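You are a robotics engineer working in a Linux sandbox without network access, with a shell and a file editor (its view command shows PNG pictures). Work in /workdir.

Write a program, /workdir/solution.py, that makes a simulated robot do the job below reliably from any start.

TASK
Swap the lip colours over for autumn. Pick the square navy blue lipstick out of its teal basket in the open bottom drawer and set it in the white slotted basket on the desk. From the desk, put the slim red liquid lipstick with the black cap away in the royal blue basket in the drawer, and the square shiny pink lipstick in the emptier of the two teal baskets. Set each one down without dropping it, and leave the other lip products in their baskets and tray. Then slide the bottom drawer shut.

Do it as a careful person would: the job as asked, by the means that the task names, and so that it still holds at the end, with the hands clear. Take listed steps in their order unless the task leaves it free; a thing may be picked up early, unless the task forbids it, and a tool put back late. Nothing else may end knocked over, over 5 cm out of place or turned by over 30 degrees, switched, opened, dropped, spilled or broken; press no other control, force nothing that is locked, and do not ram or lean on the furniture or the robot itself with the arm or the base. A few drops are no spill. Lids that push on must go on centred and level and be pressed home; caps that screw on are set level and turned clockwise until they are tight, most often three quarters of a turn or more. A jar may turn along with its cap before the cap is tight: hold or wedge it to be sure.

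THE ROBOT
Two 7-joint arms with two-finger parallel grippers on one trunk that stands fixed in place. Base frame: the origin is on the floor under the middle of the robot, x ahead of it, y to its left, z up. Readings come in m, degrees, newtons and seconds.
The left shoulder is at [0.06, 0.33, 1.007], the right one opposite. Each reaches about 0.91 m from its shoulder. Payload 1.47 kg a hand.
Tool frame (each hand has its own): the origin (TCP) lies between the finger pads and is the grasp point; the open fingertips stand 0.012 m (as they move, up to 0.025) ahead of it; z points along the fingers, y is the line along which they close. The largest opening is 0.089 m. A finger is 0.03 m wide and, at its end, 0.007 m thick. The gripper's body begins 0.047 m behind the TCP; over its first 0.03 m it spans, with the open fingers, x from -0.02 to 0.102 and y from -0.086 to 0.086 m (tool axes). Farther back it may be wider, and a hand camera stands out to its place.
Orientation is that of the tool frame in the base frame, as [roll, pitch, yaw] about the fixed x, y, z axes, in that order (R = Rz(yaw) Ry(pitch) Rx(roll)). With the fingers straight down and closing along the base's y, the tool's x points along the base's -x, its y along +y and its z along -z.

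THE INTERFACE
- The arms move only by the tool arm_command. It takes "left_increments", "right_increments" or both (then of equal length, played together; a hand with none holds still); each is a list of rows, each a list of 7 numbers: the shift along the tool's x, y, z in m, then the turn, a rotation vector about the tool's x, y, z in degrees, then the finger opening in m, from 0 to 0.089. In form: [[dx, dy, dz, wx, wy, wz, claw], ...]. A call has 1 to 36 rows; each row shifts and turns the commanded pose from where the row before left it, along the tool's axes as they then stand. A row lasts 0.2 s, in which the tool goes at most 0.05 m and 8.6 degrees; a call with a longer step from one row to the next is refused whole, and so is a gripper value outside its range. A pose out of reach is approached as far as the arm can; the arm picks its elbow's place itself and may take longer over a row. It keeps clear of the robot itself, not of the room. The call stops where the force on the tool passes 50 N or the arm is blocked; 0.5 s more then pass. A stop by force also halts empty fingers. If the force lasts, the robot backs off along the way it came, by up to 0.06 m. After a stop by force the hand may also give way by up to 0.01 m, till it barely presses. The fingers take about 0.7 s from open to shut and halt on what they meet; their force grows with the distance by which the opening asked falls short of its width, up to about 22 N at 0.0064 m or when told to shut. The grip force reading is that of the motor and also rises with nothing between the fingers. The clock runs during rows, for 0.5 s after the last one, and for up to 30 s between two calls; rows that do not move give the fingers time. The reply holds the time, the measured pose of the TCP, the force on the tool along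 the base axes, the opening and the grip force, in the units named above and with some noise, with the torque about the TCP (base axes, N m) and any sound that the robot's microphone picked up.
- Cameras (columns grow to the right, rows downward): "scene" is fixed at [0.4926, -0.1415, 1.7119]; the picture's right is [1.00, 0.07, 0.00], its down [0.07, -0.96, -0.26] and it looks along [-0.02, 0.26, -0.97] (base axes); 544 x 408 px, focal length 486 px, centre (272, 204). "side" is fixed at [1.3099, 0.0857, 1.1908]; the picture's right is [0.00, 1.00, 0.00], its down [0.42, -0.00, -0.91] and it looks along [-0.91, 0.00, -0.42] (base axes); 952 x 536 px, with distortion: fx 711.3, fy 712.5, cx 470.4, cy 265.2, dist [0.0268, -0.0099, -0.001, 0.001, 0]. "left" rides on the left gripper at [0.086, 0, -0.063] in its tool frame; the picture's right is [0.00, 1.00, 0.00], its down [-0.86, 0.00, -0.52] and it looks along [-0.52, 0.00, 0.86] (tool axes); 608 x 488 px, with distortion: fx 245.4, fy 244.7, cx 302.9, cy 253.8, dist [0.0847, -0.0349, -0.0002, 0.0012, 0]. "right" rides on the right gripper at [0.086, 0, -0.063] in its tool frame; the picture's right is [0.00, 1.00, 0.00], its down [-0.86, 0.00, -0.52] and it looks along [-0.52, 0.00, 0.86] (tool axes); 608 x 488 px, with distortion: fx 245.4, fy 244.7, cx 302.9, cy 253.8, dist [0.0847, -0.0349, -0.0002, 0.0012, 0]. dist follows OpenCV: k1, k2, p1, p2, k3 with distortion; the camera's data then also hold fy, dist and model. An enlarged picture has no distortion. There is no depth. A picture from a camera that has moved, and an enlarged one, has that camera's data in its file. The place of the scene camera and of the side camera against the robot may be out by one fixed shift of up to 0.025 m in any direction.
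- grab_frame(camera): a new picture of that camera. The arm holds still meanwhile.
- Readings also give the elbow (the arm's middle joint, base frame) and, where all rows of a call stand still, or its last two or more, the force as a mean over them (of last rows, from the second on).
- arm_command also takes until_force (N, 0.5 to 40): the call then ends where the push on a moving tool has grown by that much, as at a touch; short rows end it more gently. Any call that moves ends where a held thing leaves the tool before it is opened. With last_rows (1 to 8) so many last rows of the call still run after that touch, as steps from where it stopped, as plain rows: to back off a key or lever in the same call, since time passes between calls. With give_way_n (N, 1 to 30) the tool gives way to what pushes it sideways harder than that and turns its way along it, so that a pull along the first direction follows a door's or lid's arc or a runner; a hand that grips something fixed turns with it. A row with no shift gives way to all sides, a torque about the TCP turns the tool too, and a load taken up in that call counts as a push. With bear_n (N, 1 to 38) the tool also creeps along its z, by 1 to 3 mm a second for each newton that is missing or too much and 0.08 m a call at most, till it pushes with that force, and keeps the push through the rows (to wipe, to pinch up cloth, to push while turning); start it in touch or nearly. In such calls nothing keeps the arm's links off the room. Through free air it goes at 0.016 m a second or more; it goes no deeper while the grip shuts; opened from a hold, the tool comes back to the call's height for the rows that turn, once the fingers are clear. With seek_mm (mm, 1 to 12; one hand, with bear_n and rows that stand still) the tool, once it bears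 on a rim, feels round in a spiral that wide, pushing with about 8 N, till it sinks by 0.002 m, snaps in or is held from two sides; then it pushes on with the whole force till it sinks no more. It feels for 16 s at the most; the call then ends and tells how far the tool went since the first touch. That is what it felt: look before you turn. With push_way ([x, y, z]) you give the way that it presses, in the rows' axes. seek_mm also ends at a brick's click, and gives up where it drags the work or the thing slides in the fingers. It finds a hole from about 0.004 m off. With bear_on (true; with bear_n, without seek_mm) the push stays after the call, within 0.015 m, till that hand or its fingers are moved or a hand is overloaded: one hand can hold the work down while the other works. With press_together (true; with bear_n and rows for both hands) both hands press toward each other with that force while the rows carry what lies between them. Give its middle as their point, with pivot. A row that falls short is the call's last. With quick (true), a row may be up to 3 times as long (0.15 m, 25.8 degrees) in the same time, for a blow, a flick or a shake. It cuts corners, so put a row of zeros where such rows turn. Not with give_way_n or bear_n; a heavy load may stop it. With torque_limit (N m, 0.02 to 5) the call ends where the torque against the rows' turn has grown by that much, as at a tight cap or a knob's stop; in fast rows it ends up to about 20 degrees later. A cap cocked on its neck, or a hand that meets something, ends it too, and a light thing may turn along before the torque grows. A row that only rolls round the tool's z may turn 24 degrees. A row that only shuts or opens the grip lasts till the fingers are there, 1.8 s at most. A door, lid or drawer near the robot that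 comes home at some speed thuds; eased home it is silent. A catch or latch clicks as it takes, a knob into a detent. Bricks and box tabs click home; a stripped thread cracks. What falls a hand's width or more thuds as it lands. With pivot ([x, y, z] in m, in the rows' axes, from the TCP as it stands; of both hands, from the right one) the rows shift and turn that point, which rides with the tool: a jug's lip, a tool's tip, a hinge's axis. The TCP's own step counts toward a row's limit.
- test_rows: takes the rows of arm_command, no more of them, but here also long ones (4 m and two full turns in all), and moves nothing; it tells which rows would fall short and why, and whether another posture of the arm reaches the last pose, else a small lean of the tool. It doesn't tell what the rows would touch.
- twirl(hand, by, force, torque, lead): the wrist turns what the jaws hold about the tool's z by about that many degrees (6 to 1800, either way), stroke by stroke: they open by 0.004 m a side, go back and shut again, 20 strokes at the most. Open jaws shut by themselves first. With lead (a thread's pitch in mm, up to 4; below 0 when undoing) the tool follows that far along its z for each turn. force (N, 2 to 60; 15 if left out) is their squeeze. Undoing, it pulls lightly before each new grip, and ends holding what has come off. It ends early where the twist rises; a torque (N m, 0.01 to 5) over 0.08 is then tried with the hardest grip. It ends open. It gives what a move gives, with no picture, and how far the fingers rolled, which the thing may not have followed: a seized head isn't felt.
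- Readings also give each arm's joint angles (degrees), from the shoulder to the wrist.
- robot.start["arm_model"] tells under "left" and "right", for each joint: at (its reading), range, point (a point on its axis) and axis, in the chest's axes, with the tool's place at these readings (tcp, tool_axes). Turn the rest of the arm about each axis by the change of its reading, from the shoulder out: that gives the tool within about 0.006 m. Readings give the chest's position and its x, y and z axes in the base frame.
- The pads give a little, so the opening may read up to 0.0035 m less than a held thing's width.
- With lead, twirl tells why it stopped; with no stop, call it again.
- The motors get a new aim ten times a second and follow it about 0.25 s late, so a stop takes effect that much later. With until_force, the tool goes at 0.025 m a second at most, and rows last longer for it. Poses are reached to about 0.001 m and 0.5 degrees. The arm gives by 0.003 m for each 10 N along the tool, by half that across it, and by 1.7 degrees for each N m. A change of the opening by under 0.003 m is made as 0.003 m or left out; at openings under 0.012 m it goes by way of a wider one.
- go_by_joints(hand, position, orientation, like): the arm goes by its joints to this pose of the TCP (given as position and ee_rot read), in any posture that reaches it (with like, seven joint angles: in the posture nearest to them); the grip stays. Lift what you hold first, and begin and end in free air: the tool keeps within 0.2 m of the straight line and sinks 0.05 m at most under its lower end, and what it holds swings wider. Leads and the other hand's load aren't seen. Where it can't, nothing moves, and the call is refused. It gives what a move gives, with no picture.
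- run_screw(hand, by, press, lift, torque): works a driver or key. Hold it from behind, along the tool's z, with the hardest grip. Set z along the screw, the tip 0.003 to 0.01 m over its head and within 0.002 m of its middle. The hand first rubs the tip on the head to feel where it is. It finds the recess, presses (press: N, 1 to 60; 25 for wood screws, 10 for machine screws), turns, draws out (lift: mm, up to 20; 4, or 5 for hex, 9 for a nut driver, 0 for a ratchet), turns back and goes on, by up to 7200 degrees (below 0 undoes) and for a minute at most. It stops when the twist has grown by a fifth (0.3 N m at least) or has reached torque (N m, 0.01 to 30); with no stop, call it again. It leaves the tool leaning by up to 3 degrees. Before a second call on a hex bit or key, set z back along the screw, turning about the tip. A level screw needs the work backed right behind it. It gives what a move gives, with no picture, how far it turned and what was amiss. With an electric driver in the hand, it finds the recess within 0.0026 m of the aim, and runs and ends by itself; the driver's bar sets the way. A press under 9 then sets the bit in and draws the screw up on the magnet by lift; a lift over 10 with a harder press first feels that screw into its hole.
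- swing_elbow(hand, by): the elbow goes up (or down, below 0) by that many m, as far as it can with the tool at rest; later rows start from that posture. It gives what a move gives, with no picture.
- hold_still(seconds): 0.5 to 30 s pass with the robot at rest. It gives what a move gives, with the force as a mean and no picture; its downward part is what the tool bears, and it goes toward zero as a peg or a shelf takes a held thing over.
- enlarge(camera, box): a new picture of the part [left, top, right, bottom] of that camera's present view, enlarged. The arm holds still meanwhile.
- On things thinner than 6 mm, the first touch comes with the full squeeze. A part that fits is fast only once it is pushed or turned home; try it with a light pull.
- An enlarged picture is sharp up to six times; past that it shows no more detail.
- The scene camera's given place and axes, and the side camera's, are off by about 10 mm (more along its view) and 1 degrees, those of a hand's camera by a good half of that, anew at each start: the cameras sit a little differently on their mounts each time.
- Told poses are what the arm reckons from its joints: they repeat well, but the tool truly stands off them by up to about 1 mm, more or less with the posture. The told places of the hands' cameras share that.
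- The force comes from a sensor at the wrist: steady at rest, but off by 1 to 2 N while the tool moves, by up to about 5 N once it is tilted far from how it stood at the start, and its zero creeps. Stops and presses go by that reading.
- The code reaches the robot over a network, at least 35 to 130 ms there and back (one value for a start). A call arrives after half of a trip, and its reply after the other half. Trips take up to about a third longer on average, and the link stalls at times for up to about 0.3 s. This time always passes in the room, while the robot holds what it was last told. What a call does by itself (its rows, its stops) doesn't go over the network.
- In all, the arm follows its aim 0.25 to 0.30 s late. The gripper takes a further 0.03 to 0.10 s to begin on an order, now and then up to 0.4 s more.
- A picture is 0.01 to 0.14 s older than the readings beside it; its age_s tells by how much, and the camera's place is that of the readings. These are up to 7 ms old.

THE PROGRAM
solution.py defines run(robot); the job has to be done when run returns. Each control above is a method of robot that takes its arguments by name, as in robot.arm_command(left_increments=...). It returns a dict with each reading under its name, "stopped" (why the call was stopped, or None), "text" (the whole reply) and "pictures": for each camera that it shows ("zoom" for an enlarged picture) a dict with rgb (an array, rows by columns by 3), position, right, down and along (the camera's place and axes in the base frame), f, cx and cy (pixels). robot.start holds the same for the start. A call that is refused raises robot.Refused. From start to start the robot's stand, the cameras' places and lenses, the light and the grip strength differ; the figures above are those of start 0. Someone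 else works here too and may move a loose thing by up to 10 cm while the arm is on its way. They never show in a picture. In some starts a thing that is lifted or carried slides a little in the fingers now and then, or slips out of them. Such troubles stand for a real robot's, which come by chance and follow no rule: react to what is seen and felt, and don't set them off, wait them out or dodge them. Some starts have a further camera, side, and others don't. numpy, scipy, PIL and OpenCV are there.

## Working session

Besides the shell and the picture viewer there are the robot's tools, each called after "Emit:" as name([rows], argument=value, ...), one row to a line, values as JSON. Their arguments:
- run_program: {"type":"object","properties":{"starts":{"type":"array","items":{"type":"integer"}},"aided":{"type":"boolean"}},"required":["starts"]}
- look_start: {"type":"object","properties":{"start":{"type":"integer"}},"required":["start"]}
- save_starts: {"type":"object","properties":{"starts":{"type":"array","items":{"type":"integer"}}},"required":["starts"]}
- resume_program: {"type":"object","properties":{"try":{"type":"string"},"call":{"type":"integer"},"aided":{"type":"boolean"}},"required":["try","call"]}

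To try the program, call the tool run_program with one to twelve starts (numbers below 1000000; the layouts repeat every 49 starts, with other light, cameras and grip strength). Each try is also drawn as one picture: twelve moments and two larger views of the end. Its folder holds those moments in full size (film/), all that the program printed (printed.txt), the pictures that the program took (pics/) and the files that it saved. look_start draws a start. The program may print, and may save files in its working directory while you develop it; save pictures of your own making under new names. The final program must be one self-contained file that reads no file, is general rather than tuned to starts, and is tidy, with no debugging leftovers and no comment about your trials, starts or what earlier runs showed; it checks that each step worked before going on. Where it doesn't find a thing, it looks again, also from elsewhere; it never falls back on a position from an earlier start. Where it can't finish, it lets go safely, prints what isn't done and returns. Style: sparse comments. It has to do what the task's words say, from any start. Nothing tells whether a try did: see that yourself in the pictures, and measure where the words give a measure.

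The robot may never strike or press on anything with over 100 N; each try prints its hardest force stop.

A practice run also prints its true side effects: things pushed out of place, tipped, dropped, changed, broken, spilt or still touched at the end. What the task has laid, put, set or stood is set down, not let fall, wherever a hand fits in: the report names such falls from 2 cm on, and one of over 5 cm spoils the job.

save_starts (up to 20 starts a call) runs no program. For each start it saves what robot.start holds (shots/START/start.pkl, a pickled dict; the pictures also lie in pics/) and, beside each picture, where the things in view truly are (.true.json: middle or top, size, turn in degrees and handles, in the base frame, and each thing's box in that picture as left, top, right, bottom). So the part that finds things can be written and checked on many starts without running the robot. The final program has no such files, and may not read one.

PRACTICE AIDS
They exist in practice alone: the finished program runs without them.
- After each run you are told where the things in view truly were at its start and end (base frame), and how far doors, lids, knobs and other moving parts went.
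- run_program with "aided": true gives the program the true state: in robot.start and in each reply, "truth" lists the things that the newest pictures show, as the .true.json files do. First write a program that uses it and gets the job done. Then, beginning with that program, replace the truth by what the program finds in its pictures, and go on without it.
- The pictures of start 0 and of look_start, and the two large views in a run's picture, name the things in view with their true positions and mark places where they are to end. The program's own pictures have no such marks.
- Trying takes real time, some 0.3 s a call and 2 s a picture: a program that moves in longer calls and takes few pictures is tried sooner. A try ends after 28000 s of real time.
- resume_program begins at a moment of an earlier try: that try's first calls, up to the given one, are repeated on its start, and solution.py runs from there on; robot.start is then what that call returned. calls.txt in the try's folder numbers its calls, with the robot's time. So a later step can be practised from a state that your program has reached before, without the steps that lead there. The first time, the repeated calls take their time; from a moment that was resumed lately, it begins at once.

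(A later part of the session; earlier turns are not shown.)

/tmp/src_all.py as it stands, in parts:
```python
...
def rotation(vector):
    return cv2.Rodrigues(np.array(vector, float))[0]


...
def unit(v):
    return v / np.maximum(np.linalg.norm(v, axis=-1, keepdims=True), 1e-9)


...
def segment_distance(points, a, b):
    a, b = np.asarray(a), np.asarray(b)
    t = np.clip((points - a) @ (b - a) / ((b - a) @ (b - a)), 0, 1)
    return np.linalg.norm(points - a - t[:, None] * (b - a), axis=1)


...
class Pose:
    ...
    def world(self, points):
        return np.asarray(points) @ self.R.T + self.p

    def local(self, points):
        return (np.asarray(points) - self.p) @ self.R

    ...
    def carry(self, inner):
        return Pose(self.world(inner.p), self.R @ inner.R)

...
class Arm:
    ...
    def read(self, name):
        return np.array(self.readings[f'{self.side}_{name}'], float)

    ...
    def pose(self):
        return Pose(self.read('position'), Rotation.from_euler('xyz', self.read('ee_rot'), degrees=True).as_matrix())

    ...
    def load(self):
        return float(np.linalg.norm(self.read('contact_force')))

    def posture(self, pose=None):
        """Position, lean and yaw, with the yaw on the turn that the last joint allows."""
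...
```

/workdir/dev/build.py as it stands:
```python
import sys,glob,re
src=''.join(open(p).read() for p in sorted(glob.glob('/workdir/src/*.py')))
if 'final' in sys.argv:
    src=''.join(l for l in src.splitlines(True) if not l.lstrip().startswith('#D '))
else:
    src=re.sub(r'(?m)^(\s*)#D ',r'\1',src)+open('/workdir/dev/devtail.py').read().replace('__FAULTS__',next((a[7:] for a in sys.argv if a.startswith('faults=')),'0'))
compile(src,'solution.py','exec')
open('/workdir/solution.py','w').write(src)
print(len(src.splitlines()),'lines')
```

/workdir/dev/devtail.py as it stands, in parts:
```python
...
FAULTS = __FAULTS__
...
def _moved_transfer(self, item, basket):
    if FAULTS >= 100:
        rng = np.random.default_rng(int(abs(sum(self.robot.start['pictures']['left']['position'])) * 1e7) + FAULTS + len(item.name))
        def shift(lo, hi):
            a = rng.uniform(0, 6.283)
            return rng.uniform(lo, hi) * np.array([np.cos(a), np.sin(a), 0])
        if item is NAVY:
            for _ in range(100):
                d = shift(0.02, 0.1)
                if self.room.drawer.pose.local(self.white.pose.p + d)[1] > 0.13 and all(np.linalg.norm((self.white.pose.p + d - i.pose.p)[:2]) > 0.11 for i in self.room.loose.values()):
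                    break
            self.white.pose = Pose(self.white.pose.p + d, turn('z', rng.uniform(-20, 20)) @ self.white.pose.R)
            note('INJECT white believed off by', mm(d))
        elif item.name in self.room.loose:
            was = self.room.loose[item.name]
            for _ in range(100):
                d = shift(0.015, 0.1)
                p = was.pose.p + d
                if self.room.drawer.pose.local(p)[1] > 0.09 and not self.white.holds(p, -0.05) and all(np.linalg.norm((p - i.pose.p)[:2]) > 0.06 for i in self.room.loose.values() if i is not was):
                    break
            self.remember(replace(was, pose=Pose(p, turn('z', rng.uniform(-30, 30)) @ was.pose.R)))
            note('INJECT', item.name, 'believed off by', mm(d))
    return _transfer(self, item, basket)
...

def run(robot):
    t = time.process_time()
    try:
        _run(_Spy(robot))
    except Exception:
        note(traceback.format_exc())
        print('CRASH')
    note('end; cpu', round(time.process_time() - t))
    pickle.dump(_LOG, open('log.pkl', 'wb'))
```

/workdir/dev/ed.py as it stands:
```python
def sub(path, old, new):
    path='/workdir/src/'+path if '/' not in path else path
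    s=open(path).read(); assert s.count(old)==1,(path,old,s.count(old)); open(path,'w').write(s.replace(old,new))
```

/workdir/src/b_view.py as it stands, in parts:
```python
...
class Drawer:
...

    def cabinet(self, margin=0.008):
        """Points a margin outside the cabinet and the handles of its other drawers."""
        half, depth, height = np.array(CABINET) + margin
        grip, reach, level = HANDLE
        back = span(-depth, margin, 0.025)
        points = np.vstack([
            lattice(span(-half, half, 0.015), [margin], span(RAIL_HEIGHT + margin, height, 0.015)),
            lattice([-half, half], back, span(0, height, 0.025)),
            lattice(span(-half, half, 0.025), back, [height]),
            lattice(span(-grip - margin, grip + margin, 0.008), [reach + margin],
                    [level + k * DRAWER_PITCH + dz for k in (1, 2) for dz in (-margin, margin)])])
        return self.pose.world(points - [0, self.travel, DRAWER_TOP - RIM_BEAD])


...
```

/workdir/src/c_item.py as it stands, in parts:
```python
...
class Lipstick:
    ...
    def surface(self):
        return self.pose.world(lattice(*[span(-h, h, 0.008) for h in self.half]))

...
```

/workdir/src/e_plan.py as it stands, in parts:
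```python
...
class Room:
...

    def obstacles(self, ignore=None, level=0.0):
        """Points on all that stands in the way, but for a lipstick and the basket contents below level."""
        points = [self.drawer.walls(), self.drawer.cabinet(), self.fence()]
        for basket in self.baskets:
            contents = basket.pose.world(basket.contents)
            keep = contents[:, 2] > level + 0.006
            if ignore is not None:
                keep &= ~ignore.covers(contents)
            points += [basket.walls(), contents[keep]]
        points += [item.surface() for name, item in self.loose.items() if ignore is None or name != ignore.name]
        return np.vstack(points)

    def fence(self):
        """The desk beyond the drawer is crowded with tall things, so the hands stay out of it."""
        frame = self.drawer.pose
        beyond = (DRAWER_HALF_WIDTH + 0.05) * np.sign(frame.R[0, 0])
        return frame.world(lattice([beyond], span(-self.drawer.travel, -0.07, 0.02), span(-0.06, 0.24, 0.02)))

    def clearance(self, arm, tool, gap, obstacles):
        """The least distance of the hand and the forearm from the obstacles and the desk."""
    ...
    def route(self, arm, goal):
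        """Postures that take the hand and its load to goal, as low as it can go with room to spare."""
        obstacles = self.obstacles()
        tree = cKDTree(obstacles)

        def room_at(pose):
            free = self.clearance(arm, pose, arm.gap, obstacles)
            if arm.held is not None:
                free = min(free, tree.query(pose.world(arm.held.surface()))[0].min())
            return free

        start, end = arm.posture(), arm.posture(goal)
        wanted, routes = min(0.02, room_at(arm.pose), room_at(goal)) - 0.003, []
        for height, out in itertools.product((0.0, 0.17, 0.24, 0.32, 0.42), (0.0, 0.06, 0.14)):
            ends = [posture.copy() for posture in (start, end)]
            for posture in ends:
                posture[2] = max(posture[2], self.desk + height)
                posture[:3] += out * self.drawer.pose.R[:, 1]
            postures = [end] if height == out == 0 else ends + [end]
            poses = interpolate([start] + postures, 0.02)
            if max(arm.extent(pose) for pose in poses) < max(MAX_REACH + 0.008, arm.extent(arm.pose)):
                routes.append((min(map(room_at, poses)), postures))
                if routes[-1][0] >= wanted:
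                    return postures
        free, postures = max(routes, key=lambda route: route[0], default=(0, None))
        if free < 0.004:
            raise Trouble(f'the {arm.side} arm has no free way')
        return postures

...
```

```bash
cd /workdir && python - <<'EOF'
import sys; sys.path.insert(0,'dev')
from ed import sub
sub('b_view.py','def cabinet(self, margin=0.008):','def cabinet(self, margin):')
sub('e_plan.py','''    def obstacles(self, ignore=None, level=0.0):''','''    def obstacles(self, ignore=None, level=0.0, margin=0.008):''')
sub('e_plan.py','self.drawer.cabinet(), self.fence()','self.drawer.cabinet(margin), self.fence()')
sub('e_plan.py','''        obstacles = self.obstacles()
        tree = cKDTree(obstacles)

        def room_at(pose):
            free = self.clearance(arm, pose, arm.gap, obstacles)
            if arm.held is not None:
                free = min(free, tree.query(pose.world(arm.held.surface()))[0].min())
            return free

        start, end = arm.posture(), arm.posture(goal)
        wanted, routes = min(0.02, room_at(arm.pose), room_at(goal)) - 0.003, []
''','''        obstacles, tree = self.obstacles(), cKDTree(self.obstacles(margin=0.0))

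        def room_at(pose):
            for_load = 1.0 if arm.held is None else tree.query(pose.world(arm.held.surface()))[0].min()
            return self.clearance(arm, pose, arm.gap, obstacles), for_load

        start, end = arm.posture(), arm.posture(goal)
        wanted, routes = np.min([(0.02, 0.02), room_at(arm.pose), room_at(goal)], axis=0) - 0.003, []
''')
sub('e_plan.py','''                routes.append((min(map(room_at, poses)), postures))
                if routes[-1][0] >= wanted:
                    return postures
''','''                free = np.min([room_at(pose) for pose in poses], axis=0)
                if np.all(free >= wanted):
                    return postures
                routes.append((free.min(), postures))
''')
EOF
cd dev && cat > t39.py <<'EOF'
from common import *
# least true gap between the carried red tube and the cabinet, along the commanded rows
for p in sorted(glob.glob(f'/workdir/runs/{sys.argv[1]}*/log.pkl')):
    L=pickle.load(open(p,'rb')); rd={}; local=None; out=[]
    th=lambda r:{t['name']:t for t in ((r['truth']['things'] if isinstance(r['truth'],dict) else r['truth']) if r.get('truth') else [])}
    D=th(L[0][2])['lip drawer']['centre']; face=D[1]+0.195-0.32
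    for i,(n,k,r) in enumerate(L):
        prev=dict(rd); rd.update(r)
        if n!='arm_command': continue
        key=[x for x in k if x.endswith('increments')][0]; s=key.split('_')[0]; a=Arm(None,s,rd)
        if not 0.012<a.gap<0.0175: local=None; continue
        if local is not None:
            P=Arm(None,s,prev).pose; dh=df=9
            for row in k[key]:
                P=P.carry(Pose(np.array(row[:3]),rotation(np.radians(row[3:6])))); pts=P.world(local)
                dh=min(dh,min(segment_distance(pts,(D[0]-0.043,face+0.023,z),(D[0]+0.043,face+0.023,z)).min() for z in (0.858,0.954))-0.0115)
                df=min(df,pts[:,1].min()-face)
            if min(dh,df)<0.03: out.append(f'[{i}] handle {dh*1000:.0f} face {df*1000:.0f}')
        T=th(r); b,c=T.get('red liquid lipstick'),T.get('red liquid lipstick cap')
        if b and c and local is None:
            ax=unit(np.array(c['centre'])-b['centre'])@a.pose.R; mid=a.pose.local(b['centre']); local=np.linspace(mid-0.044*ax,mid+0.0715*ax,30)
    print(p.split('/')[-2],s,*out)
EOF
python t39.py 020; python t39.py 019_start44; sed -n 1,60p ../src/c_item.py
```

```text
020_start121651 left [41] handle 30 face 14 [43] handle 35 face 14 [44] handle 81 face -7 [45] handle 96 face 2
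020_start203511 left [41] handle 13 face 17 [43] handle 21 face 17 [44] handle 74 face -4 [45] handle 92 face 5
020_start207899 right [41] handle 12 face 14 [43] handle 20 face 13 [44] handle 74 face -1 [45] handle 93 face 5
020_start253175 right [41] handle 11 face 13 [43] handle 18 face 12 [44] handle 74 face -2 [45] handle 92 face 5
020_start266005 left [41] handle 13 face 16 [43] handle 21 face 16 [44] handle 75 face -5 [45] handle 92 face 5
020_start307524 left [41] handle 26 face 10 [43] handle 32 face 10 [44] handle 78 face 10 [45] handle 97 face 10
020_start34 right [41] handle 12 face 11 [43] handle 18 face 11 [44] handle 74 face -4 [45] handle 93 face 3
020_start342737 right [55] handle 11 face 12 [57] handle 19 face 12 [58] handle 74 face -3 [59] handle 93 face 5
020_start44 right [51] handle 11 face 12 [53] handle 19 face 12 [54] handle 74 face -3 [55] handle 93 face 5
020_start838933 left [41] handle 26 face 8 [43] handle 31 face 8 [44] handle 79 face 8 [45] handle 97 face 7
020_start863512 right [41] handle 27 face 8 [43] handle 31 face 8 [44] handle 79 face 8 [45] handle 97 face 8
020_start986307 left [41] handle 13 face 13 [43] handle 21 face 13 [44] handle 75 face -7 [45] handle 92 face 2
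019_start44 right [51] handle 10 face 11 [53] handle 9 face 15 [55] handle 32 face 16 [57] handle 1 face 11 [58] handle 19 face 10 [59] handle 74 face -4 [60] handle 89 face 5
# ---------------------------------------------------------------- lipsticks

@dataclass(eq=False)
class Lipstick:
    name: str
    length: float
    width: float
    parts: tuple  # colour, from, to (along its length), width, the ends that do not show the colour
    holds: tuple  # where along its length it may be gripped when it lies, best first
    mirror: bool = False
    pose: Pose = None  # z points up; x runs along it when it lies
    upright: bool = False
    quality: float = 0.0

    @property
    def half(self):
        w, length = self.width / 2, self.length / 2
        return np.array([w, w, length] if self.upright else [length, w, w])

    @property
    def bottom(self):
        return self.pose.world(CORNERS * self.half)[:, 2].min()

    def surface(self):
        return self.pose.world(lattice(*[span(-h, h, 0.008) for h in self.half]))

    def lowered(self, level):
        return replace(self, pose=self.pose.shifted(UP * (level - self.bottom)))

    def covers(self, points, margin=0.008):
        return box_distance(self.pose.local(points), 0, self.half + [0, 0, 0.01]) < margin

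    def patches(self, eye, top_only=False):
        """For each part: its colour, its corners and those of a blank end turned to the eye."""
        for colour, low, high, width, blank in self.parts:
            box = CORNERS * [(high - low) / 2, width / 2, width / 2] + [(high + low) / 2, 0, 0]
            facing = int(self.pose.local(eye)[0] > high) - int(self.pose.local(eye)[0] < low)
            end = box[CORNERS[:, 0] == facing] if facing in blank else None
            box = box[:, ::-1] if self.upright else box
            yield ('glint', box[box[:, 2] > 0], end) if top_only else (colour, box, end)


SQUARE_HOLDS = (0, 0.01, -0.01, 0.022, -0.022)
NAVY = Lipstick('navy lipstick', 0.066, 0.02, (('navy', -0.033, 0.033, 0.02, ()),), SQUARE_HOLDS)
PINK = Lipstick('pink lipstick', 0.065, 0.02, (('pink', -0.0325, 0.0325, 0.02, ()),), SQUARE_HOLDS, mirror=True)
RED = Lipstick('red liquid lipstick', 0.1155, 0.015,
               (('red', -0.0145, 0.0525, 0.012, (-1, 1)), ('black', -0.0578, -0.0145, 0.015, (1,))),
               (0.004, 0.013, 0.022, -0.008, -0.025, 0.035))
MIN_QUALITY = 0.45


def depth_inside(pixels, corners):
    """How far pixels lie inside the convex hull of the projected corners."""
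    hull = cv2.convexHull(corners.astype(np.float32))[:, 0].astype(float)
    inward = unit(np.roll(hull, -1, axis=0) - hull)[:, ::-1] * [-1, 1]
    return (pixels @ inward.T - (hull * inward).sum(1)).min(1)


class Patch:
    """The pixels round one coloured part of a lipstick in one view."""
```

```bash
cd /workdir && python - <<'EOF'
s=open('dev/devtail.py').read()
if 'FAULTS == 200' not in s:
    s=s.replace("    if FAULTS >= 100:\n        rng","    if 100 <= FAULTS < 200:\n        rng")
    s=s.replace("def run(robot):\n    t = time","""_fit = fit_rims

def fit_rims(views, things, *a, **k):
    shares = _fit(views, things, *a, **k)
    return shares * 0 if FAULTS == 200 and len(views) == 1 else shares

def run(robot):
    t = time""")
    open('dev/devtail.py','w').write(s)
EOF
python dev/build.py faults=200
```

```text
1713 lines
```

Emit:
run_program(starts=[44,63020,27,4], aided=true)

```text
start 44: the program ran to its end; ended at 268 s after 111 calls; force stops 0; side effects: none; picture: runs/021_start44/film.png
truly, at the start (base frame, m): navy-cased mocha lipstick middle [0.459, -0.148, 0.74], turned 163.0 degrees; white basket top [0.67, 0.15, 0.722], turned -90.0 degrees; red liquid lipstick middle [0.46, 0.106, 0.728], turned 180.0 degrees; blue basket top [0.493, -0.297, 0.73], turned 179.0 degrees; pink-cased rose lipstick middle [0.53, 0.11, 0.735], turned 180.0 degrees; nudes basket top [0.482, -0.132, 0.73], turned -179.0 degrees; lip drawer middle [0.55, -0.233, 0.747], slid to 0.32 (shut 0.0, open 0.32); pink-cased rose lipstick cap middle [0.53, 0.11, 0.767], turned 180.0 degrees; beige concealer middle [0.46, -0.448, 0.928], turned 180.0 degrees; white basket middle [0.67, 0.15, 0.748], turned -90.0 degrees; bronzer compact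 lid middle [0.535, -0.43, 0.93], turned to -0.0 degrees (shut 0.0, open 125.0); bronzer compact middle [0.535, -0.43, 0.924], turned 180.0 degrees; red liquid lipstick cap middle [0.46, 0.086, 0.728], turned 180.0 degrees; hand mirror middle [0.55, -0.52, 1.026], turned -172.0 degrees; teal-cased black mascara middle [0.475, -0.451, 0.832], turned 180.0 degrees; blush compact middle [0.625, -0.43, 0.924], turned 180.0 degrees
truly, at the end (base frame, m): navy-cased mocha lipstick middle [0.652, 0.154, 0.732], turned -75.0 degrees; white basket top [0.67, 0.15, 0.722], turned -90.0 degrees; red liquid lipstick middle [0.49, -0.604, 0.738], turned 177.0 degrees; pink-cased rose lipstick middle [0.482, -0.452, 0.745], turned -179.0 degrees; lip drawer middle [0.55, -0.553, 0.747], slid to -0.0 (shut 0.0, open 0.32); beige concealer middle [0.46, -0.448, 0.928], turned 180.0 degrees; hand mirror middle [0.55, -0.52, 1.026], turned -172.0 degrees; bronzer compact lid middle [0.535, -0.43, 0.93], turned to -0.0 degrees (shut 0.0, open 125.0); bronzer compact middle [0.535, -0.43, 0.924], turned 180.0 degrees; face drawer middle [0.55, -0.553, 0.939], slid to 0.0 (shut 0.0, open 0.32); comb middle [0.55, -0.67, 1.022], turned 174.0 degrees; blush compact middle [0.625, -0.43, 0.924], turned 180.0 degrees; pink-cased rose lipstick cap middle [0.482, -0.452, 0.777], turned -179.0 degrees; eye drawer middle [0.55, -0.553, 0.843], slid to 0.0 (shut 0.0, open 0.32); green eyeshadow palette middle [0.585, -0.43, 0.828], turned 180.0 degrees; nudes basket middle [0.481, -0.452, 0.756], turned -179.0 degrees
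truly, parts that move: lip drawer slides from 0 (shut) to 320 (open) mm: 320 at the start, -0 to 320 on the way, -0 at the end; bronzer compact lid turns from 0 (shut) to 125 (open) degrees: -0 at the start, -0 to -0 on the way, -0 at the end; face drawer slides from 0 (shut) to 320 (open) mm: 0 at the start, 0 to 0 on the way, 0 at the end; eye drawer slides from 0 (shut) to 320 (open) mm: 0 at the start, 0 to 0 on the way, 0 at the end; clear-capped taupe lipstick sleeve turns from 0 (shut) to 540 (open) degrees: 0 at the start, 0 to 0 on the way, 0 at the end

start 63020: the program ran to its end; ended at 287 s after 104 calls; force stops 0; side effects: none; picture: runs/021_start63020/film.png
truly, at the start (base frame, m): navy-cased mocha lipstick middle [0.609, -0.098, 0.74], turned 163.0 degrees; white basket top [0.82, 0.2, 0.722], turned -90.0 degrees; red liquid lipstick middle [0.61, 0.156, 0.728], turned 180.0 degrees; blue basket top [0.643, -0.247, 0.73], turned 179.0 degrees; pink-cased rose lipstick middle [0.68, 0.16, 0.735], turned 180.0 degrees; nudes basket top [0.632, -0.083, 0.73], turned -179.0 degrees; lip drawer middle [0.7, -0.183, 0.747], slid to 0.32 (shut 0.0, open 0.32); beige concealer middle [0.61, -0.398, 0.928], turned 180.0 degrees; beige concealer cap middle [0.61, -0.419, 0.928], turned 180.0 degrees; nude lip liner middle [0.598, -0.415, 0.828], turned 180.0 degrees; teal-cased black mascara middle [0.625, -0.401, 0.832], turned 180.0 degrees; copper lip gloss cap middle [0.617, -0.258, 0.738], turned 177.0 degrees; copper lip gloss middle [0.618, -0.237, 0.738], turned 177.0 degrees; blue basket middle [0.643, -0.247, 0.756], turned 179.0 degrees; plum liquid lipstick cap middle [0.638, -0.259, 0.738], turned 177.0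 degrees; plum liquid lipstick middle [0.639, -0.237, 0.738], turned 177.0 degrees
truly, at the end (base frame, m): navy-cased mocha lipstick middle [0.803, 0.199, 0.732], turned -90.0 degrees; white basket top [0.82, 0.199, 0.722], turned -90.0 degrees; red liquid lipstick middle [0.647, -0.554, 0.747], turned 176.0 degrees; pink-cased rose lipstick middle [0.625, -0.412, 0.745], turned 91.0 degrees; lip drawer middle [0.7, -0.503, 0.747], slid to -0.0 (shut 0.0, open 0.32); beige concealer middle [0.61, -0.398, 0.928], turned 180.0 degrees; beige concealer cap middle [0.61, -0.419, 0.928], turned 180.0 degrees; hand mirror middle [0.7, -0.47, 1.026], turned -172.0 degrees; nude lip liner middle [0.598, -0.415, 0.828], turned 180.0 degrees
truly, parts that move: lip drawer slides from 0 (shut) to 320 (open) mm: 320 at the start, -0 to 320 on the way, -0 at the end; clear-capped taupe lipstick sleeve turns from 0 (shut) to 540 (open) degrees: 0 at the start, 0 to 0 on the way, 0 at the end; green eyeshadow palette lid turns from 0 (shut) to 125 (open) degrees: -0 at the start, -0 to -0 on the way, -0 at the end

start 27: the program ran to its end; ended at 266 s after 104 calls; force stops 0; side effects: none; picture: runs/021_start27/film.png
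truly, at the start (base frame, m): navy-cased mocha lipstick middle [0.509, -0.098, 0.74], turned 163.0 degrees; white basket top [0.72, 0.2, 0.722], turned -90.0 degrees; red liquid lipstick middle [0.51, 0.156, 0.728], turned 180.0 degrees; blue basket top [0.543, -0.247, 0.73], turned 179.0 degrees; pink-cased rose lipstick middle [0.58, 0.16, 0.735], turned 180.0 degrees; nudes basket top [0.532, -0.083, 0.73], turned -179.0 degrees; lip drawer middle [0.6, -0.183, 0.747], slid to 0.32 (shut 0.0, open 0.32); bronzer compact lid middle [0.585, -0.38, 0.93], turned to -0.0 degrees (shut 0.0, open 125.0); bronzer compact middle [0.585, -0.38, 0.924], turned 180.0 degrees; pink-cased rose lipstick cap middle [0.58, 0.16, 0.767], turned 180.0 degrees; hand mirror middle [0.6, -0.47, 1.026], turned -172.0 degrees; teal-cased black mascara middle [0.525, -0.401, 0.832], turned 180.0 degrees; navy-cased mocha lipstick cap middle [0.499, -0.13, 0.74], turned 163.0 degrees; red liquid lipstick cap middle [0.51, 0.136, 0.728], turned 180.0 degrees; blue basket middle [0.543, -0.247, 0.756], turned 179.0 degrees; copper lip gloss middle [0.518, -0.237, 0.738], turned 177.0 degrees
truly, at the end (base frame, m): navy-cased mocha lipstick middle [0.704, 0.201, 0.732], turned -90.0 degrees; white basket top [0.72, 0.2, 0.722], turned -90.0 degrees; red liquid lipstick middle [0.544, -0.551, 0.738], turned 177.0 degrees; pink-cased rose lipstick middle [0.524, -0.401, 0.745], turned -179.0 degrees; lip drawer middle [0.6, -0.503, 0.747], slid to -0.0 (shut 0.0, open 0.32); hand mirror middle [0.6, -0.47, 1.026], turned -172.0 degrees; bronzer compact lid middle [0.585, -0.38, 0.93], turned to -0.0 degrees (shut 0.0, open 125.0); face drawer middle [0.6, -0.503, 0.939], slid to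 0.0 (shut 0.0, open 0.32); comb middle [0.6, -0.62, 1.022], turned 174.0 degrees; pink-cased rose lipstick cap middle [0.524, -0.401, 0.777], turned -179.0 degrees; eye drawer middle [0.6, -0.503, 0.843], slid to 0.0 (shut 0.0, open 0.32); blush compact lid middle [0.675, -0.38, 0.93], turned to -0.0 degrees (shut 0.0, open 125.0)
truly, parts that move: lip drawer slides from 0 (shut) to 320 (open) mm: 320 at the start, -0 to 320 on the way, -0 at the end; bronzer compact lid turns from 0 (shut) to 125 (open) degrees: -0 at the start, -0 to -0 on the way, -0 at the end; blush compact lid turns from 0 (shut) to 125 (open) degrees: -0 at the start, -0 to -0 on the way, -0 at the end; face drawer slides from 0 (shut) to 320 (open) mm: 0 at the start, 0 to 0 on the way, 0 at the end; eye drawer slides from 0 (shut) to 320 (open) mm: 0 at the start, 0 to 0 on the way, 0 at the end; clear-capped taupe lipstick sleeve turns from 0 (shut) to 540 (open) degrees: 0 at the start, 0 to 0 on the way, 0 at the end; green eyeshadow palette lid turns from 0 (shut) to 125 (open) degrees: -0 at the start, -0 to -0 on the way, -0 at the end

start 4: the program ran to its end; ended at 275 s after 103 calls; force stops 0; side effects: none; picture: runs/021_start4/film.png
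truly, at the start (base frame, m): navy-cased mocha lipstick middle [0.509, 0.002, 0.74], turned 163.0 degrees; white basket top [0.72, 0.3, 0.722], turned -90.0 degrees; red liquid lipstick middle [0.51, 0.256, 0.728], turned 180.0 degrees; blue basket top [0.543, -0.147, 0.73], turned 179.0 degrees; pink-cased rose lipstick middle [0.58, 0.26, 0.735], turned 180.0 degrees; nudes basket top [0.532, 0.017, 0.73], turned -179.0 degrees; lip drawer middle [0.6, -0.083, 0.747], slid to 0.32 (shut 0.0, open 0.32); bronzer compact lid middle [0.585, -0.28, 0.93], turned to -0.0 degrees (shut 0.0, open 125.0); hand mirror middle [0.6, -0.37, 1.026], turned -172.0 degrees; teal-cased black mascara middle [0.525, -0.301, 0.832], turned 180.0 degrees; blush compact lid middle [0.675, -0.28, 0.93], turned to -0.0 degrees (shut 0.0, open 125.0); blush compact middle [0.675, -0.28, 0.924], turned 180.0 degrees; teal-cased black mascara cap middle [0.525, -0.326, 0.832], turned 180.0 degrees; blue basket middle [0.543, -0.147, 0.756], turned 179.0 degrees; green eyeshadow palette lid middle [0.635, -0.28, 0.834], turned to -0.0 degrees (shut 0.0, open 125.0); copper lip gloss cap middle [0.517, -0.158, 0.738], turned 177.0 degrees
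truly, at the end (base frame, m): navy-cased mocha lipstick middle [0.703, 0.303, 0.732], turned -75.0 degrees; white basket top [0.72, 0.3, 0.722], turned -90.0 degrees; red liquid lipstick middle [0.529, -0.449, 0.738], turned 176.0 degrees; pink-cased rose lipstick middle [0.532, -0.312, 0.745], turned -179.0 degrees; nudes basket top [0.532, -0.303, 0.73], turned -179.0 degrees; lip drawer middle [0.6, -0.403, 0.747], slid to 0.0 (shut 0.0, open 0.32); hand mirror middle [0.6, -0.37, 1.026], turned -172.0 degrees; contour palette lid middle [0.532, -0.51, 0.93], turned to -0.0 degrees (shut 0.0, open 125.0); contour palette middle [0.532, -0.51, 0.924], turned 180.0 degrees; comb middle [0.6, -0.52, 1.022], turned 174.0 degrees; face drawer middle [0.6, -0.403, 0.939], slid to 0.0 (shut 0.0, open 0.32); violet-cased blue mascara middle [0.499, -0.474, 0.833], turned -179.0 degrees; bronzer compact lid middle [0.585, -0.28, 0.93], turned to -0.0 degrees (shut 0.0, open 125.0); teal-cased black mascara cap middle [0.525, -0.326, 0.832], turned 180.0 degrees; green liquid eyeshadow middle [0.525, -0.478, 0.832], turned 177.0 degrees; gold liquid eyeshadow middle [0.555, -0.457, 0.832], turned -176.0 degrees
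truly, parts that move: lip drawer slides from 0 (shut) to 320 (open) mm: 320 at the start, -0 to 320 on the way, 0 at the end; bronzer compact lid turns from 0 (shut) to 125 (open) degrees: -0 at the start, -0 to -0 on the way, -0 at the end; blush compact lid turns from 0 (shut) to 125 (open) degrees: -0 at the start, -0 to -0 on the way, -0 at the end; green eyeshadow palette lid turns from 0 (shut) to 125 (open) degrees: -0 at the start, -0 to -0 on the way, -0 at the end; face drawer slides from 0 (shut) to 320 (open) mm: 0 at the start, 0 to 0 on the way, 0 at the end; contour palette lid turns from 0 (shut) to 125 (open) degrees: -0 at the start, -0 to -0 on the way, -0 at the end; clear-capped taupe lipstick sleeve turns from 0 (shut) to 540 (open) degrees: 0 at the start, 0 to 0 on the way, 0 at the end
```

```bash
cd /workdir && python dev/judge.py 021; cd dev; python t39.py 021 | sed 's/\[[0-9]*\] handle [6-9][0-9] face -\?[0-9]*//g'; grep -H "TRUE red" ../runs/021*/notes.txt | awk '$(NF-2)+0<850 && ($NF<87 || $NF>93)' | cut -c1-120
```

```text
021_start27 [ 600. -183.] 104 calls lllr navy [-16, 1, -16] red [7, 16, -9] pink [-8, 2, -11] drawer -0.0
       [30 p11 t63] basket anew white (0.3 0.2 -0.2)
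       [41 p14 t88] basket anew white (-0.4 -0 0.1)
       [55 p19 t136] basket anew blue (-0.4 -1 -0.2)
       [67 p22 t167] basket anew blue (-0.2 0.2 0.1)
       [80 p27 t194] basket anew teal (-0.1 -0.6 -0.5)
       [91 p30 t215] basket anew teal (0.1 -0.3 0.2)
021_start4 [600. -83.] 103 calls llll navy [-17, 3, -16] red [-14, 18, -18] pink [0, -9, -11] drawer 0.0
       [30 p11 t64] basket anew white (-0.1 0 -0)
       [41 p14 t89] basket anew white (0.1 0.1 -0.2)
       [55 p19 t135] basket anew blue (-0.6 -0 -0.3)
       [67 p22 t168] basket anew blue (0.1 -0.1 0.1)
       [80 p27 t198] basket anew teal (0 0.1 -0.6)
       [91 p30 t221] basket anew teal (-0 -0.1 0.5)
021_start44 [ 550. -233.] 111 calls lrrr navy [-18, 4, -16] red [-3, 13, -18] pink [2, 0, -11] drawer -0.0
       [30 p11 t67] basket anew white (0.1 -0.3 0.1)
       [41 p14 t93] basket anew white (-0 -0.2 0.1)
       [65 p23 t152] basket anew blue (-1.1 -0.1 -1)
       [76 p26 t176] basket anew blue (0.2 0.6 0.8)
       [89 p31 t202] basket anew teal (-1.6 -0.4 -2.2)
       [100 p34 t223] basket anew teal (-0.2 0.1 0.4)
021_start63020 [ 700. -183.] 104 calls llll navy [-17, 0, -16] red [4, 13, -9] pink [-6, -9, -11] drawer -0.0
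       [30 p11 t64] basket anew white (0.1 0 0.1)
       [41 p14 t89] basket anew white (-0.4 -0.4 -0.2)
       [55 p19 t141] basket anew blue (0.3 -0.1 -0.1)
       [67 p22 t176] basket anew blue (-0.4 -0.1 0.1)
       [81 p27 t210] basket anew teal (-0.8 -0.2 0)
       [92 p30 t233] basket anew teal (0.1 0.1 -0.1)
021_start27 right [50] handle 11 face 11 [52] handle 14 face 12 [56] handle 16 face 13 [57] handle 11 face 11 [58] handle 19 face 11  
021_start4 left [50] handle 25 face 8 [52] handle 27 face 39 [57] handle 25 face 8 [58] handle 30 face 8  
021_start44 right [60] handle 11 face 10 [62] handle 14 face 14 [64] handle 32 face 16 [66] handle 11 face 10 [67] handle 19 face 10  
021_start63020 left [50] handle 16 face 14 [52] handle 24 face 15 [57] handle 15 face 14 [58] handle 24 face 14  
```

```bash
cd /workdir && python dev/build.py final && wc solution.py && python -m py_compile solution.py && awk 'length>120' solution.py | wc -l && grep -n '#D\|note(\|FAULT\|fault\|truth' solution.py; python -m pyflakes solution.py 2>&1 | head; cp solution.py /tmp/final_v2.py; grep -n '#' solution.py
```

```text
1553 lines
 1553  8675 74692 solution.py
0
341:    contents: np.ndarray = field(default_factory=lambda: np.zeros((0, 3)))  # in its own frame
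554:    return max(matches, key=lambda match: match[0], default=(0, None))[1]
917:    baskets: list = field(default_factory=list)
918:    loose: dict = field(default_factory=dict)  # lipsticks by name, where last seen
919:    snags: list = field(default_factory=list)  # arms and the poses on whose way they met something
950:        return max(matches, key=merit, default=None)
1028:        free, postures = max(routes, key=lambda route: route[0], default=(0, None))
python3.13: No module named pyflakes
23:# Sizes of the things, in metres.
28:LAYER = 0.018  # of lip products lying in a basket
33:FRONT_SETBACK = 0.014  # of the drawer's face behind its rim
36:HANDLE = (0.047, 0.027, 0.042)  # half width, reach beyond the rim, height over the desk
37:CABINET = (0.165, 0.40, 0.315)  # half width, depth, height with what lies on it
41:WOOD_WARMTH = 0.34  # log(R/B) of the desk
134:# ---------------------------------------------------------------- the gripper's shape
195:# ---------------------------------------------------------------- pictures
197:# Likelihoods from a = log(R/G) and b = log(B/G), both relative to grey, and log brightness v.
335:# ---------------------------------------------------------------- baskets and drawer
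340:    pose: Pose  # middle of the rim; y runs along the long side
341:    contents: np.ndarray = field(default_factory=lambda: np.zeros((0, 3)))  # in its own frame
395:    pose: Pose  # middle of the front rim's outer edge; y points out of the cabinet
597:# ---------------------------------------------------------------- lipsticks
604:    parts: tuple  # colour, from, to (along its length), width, the ends that do not show the colour
605:    holds: tuple  # where along its length it may be gripped when it lies, best first
607:    pose: Pose = None  # z points up; x runs along it when it lies
751:# ---------------------------------------------------------------- arms
758:FOREARM_KINK = 12.7  # between its axis and the line from elbow to wrist
764:GIVE = 0.0008  # of the arm and fingers under load, metres per newton
792:        self.held = None  # a lipstick, with its pose in the tool frame
794:        self.first_views = []  # of the drawer, before this hand took anything
907:# ---------------------------------------------------------------- planning
909:HOVER = 0.14  # height of the tool over the desk between baskets
918:    loose: dict = field(default_factory=dict)  # lipsticks by name, where last seen
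919:    snags: list = field(default_factory=list)  # arms and the poses on whose way they met something
1051:    held: Lipstick  # with its pose in the tool frame
1091:            # The closing fingers roll it square to their pads.
1190:# ---------------------------------------------------------------- the job
1192:PARK = (0.22, 0.08, 0.12)  # ahead of, outside of and over the shoulder
1193:PARK_JOINTS = (-20, -45, 0, 127, 0, 98, -110)  # elbow up, far from all limits
1196:# Stances for looking: twist of the hand, distance, lean.
1201:DESK_SPOTS = ((0.03, 0.17), (-0.06, 0.09), (0.12, 0.22), (0.0, 0.3), (0.14, 0.06))  # from the drawer's front
1215:    # ---- getting about
1254:    # ---- finding things
1280:        # Each fit improves the mount, and with it the guesses of the next round.
1393:    # ---- moving a lipstick
1501:    # ---- the drawer
```

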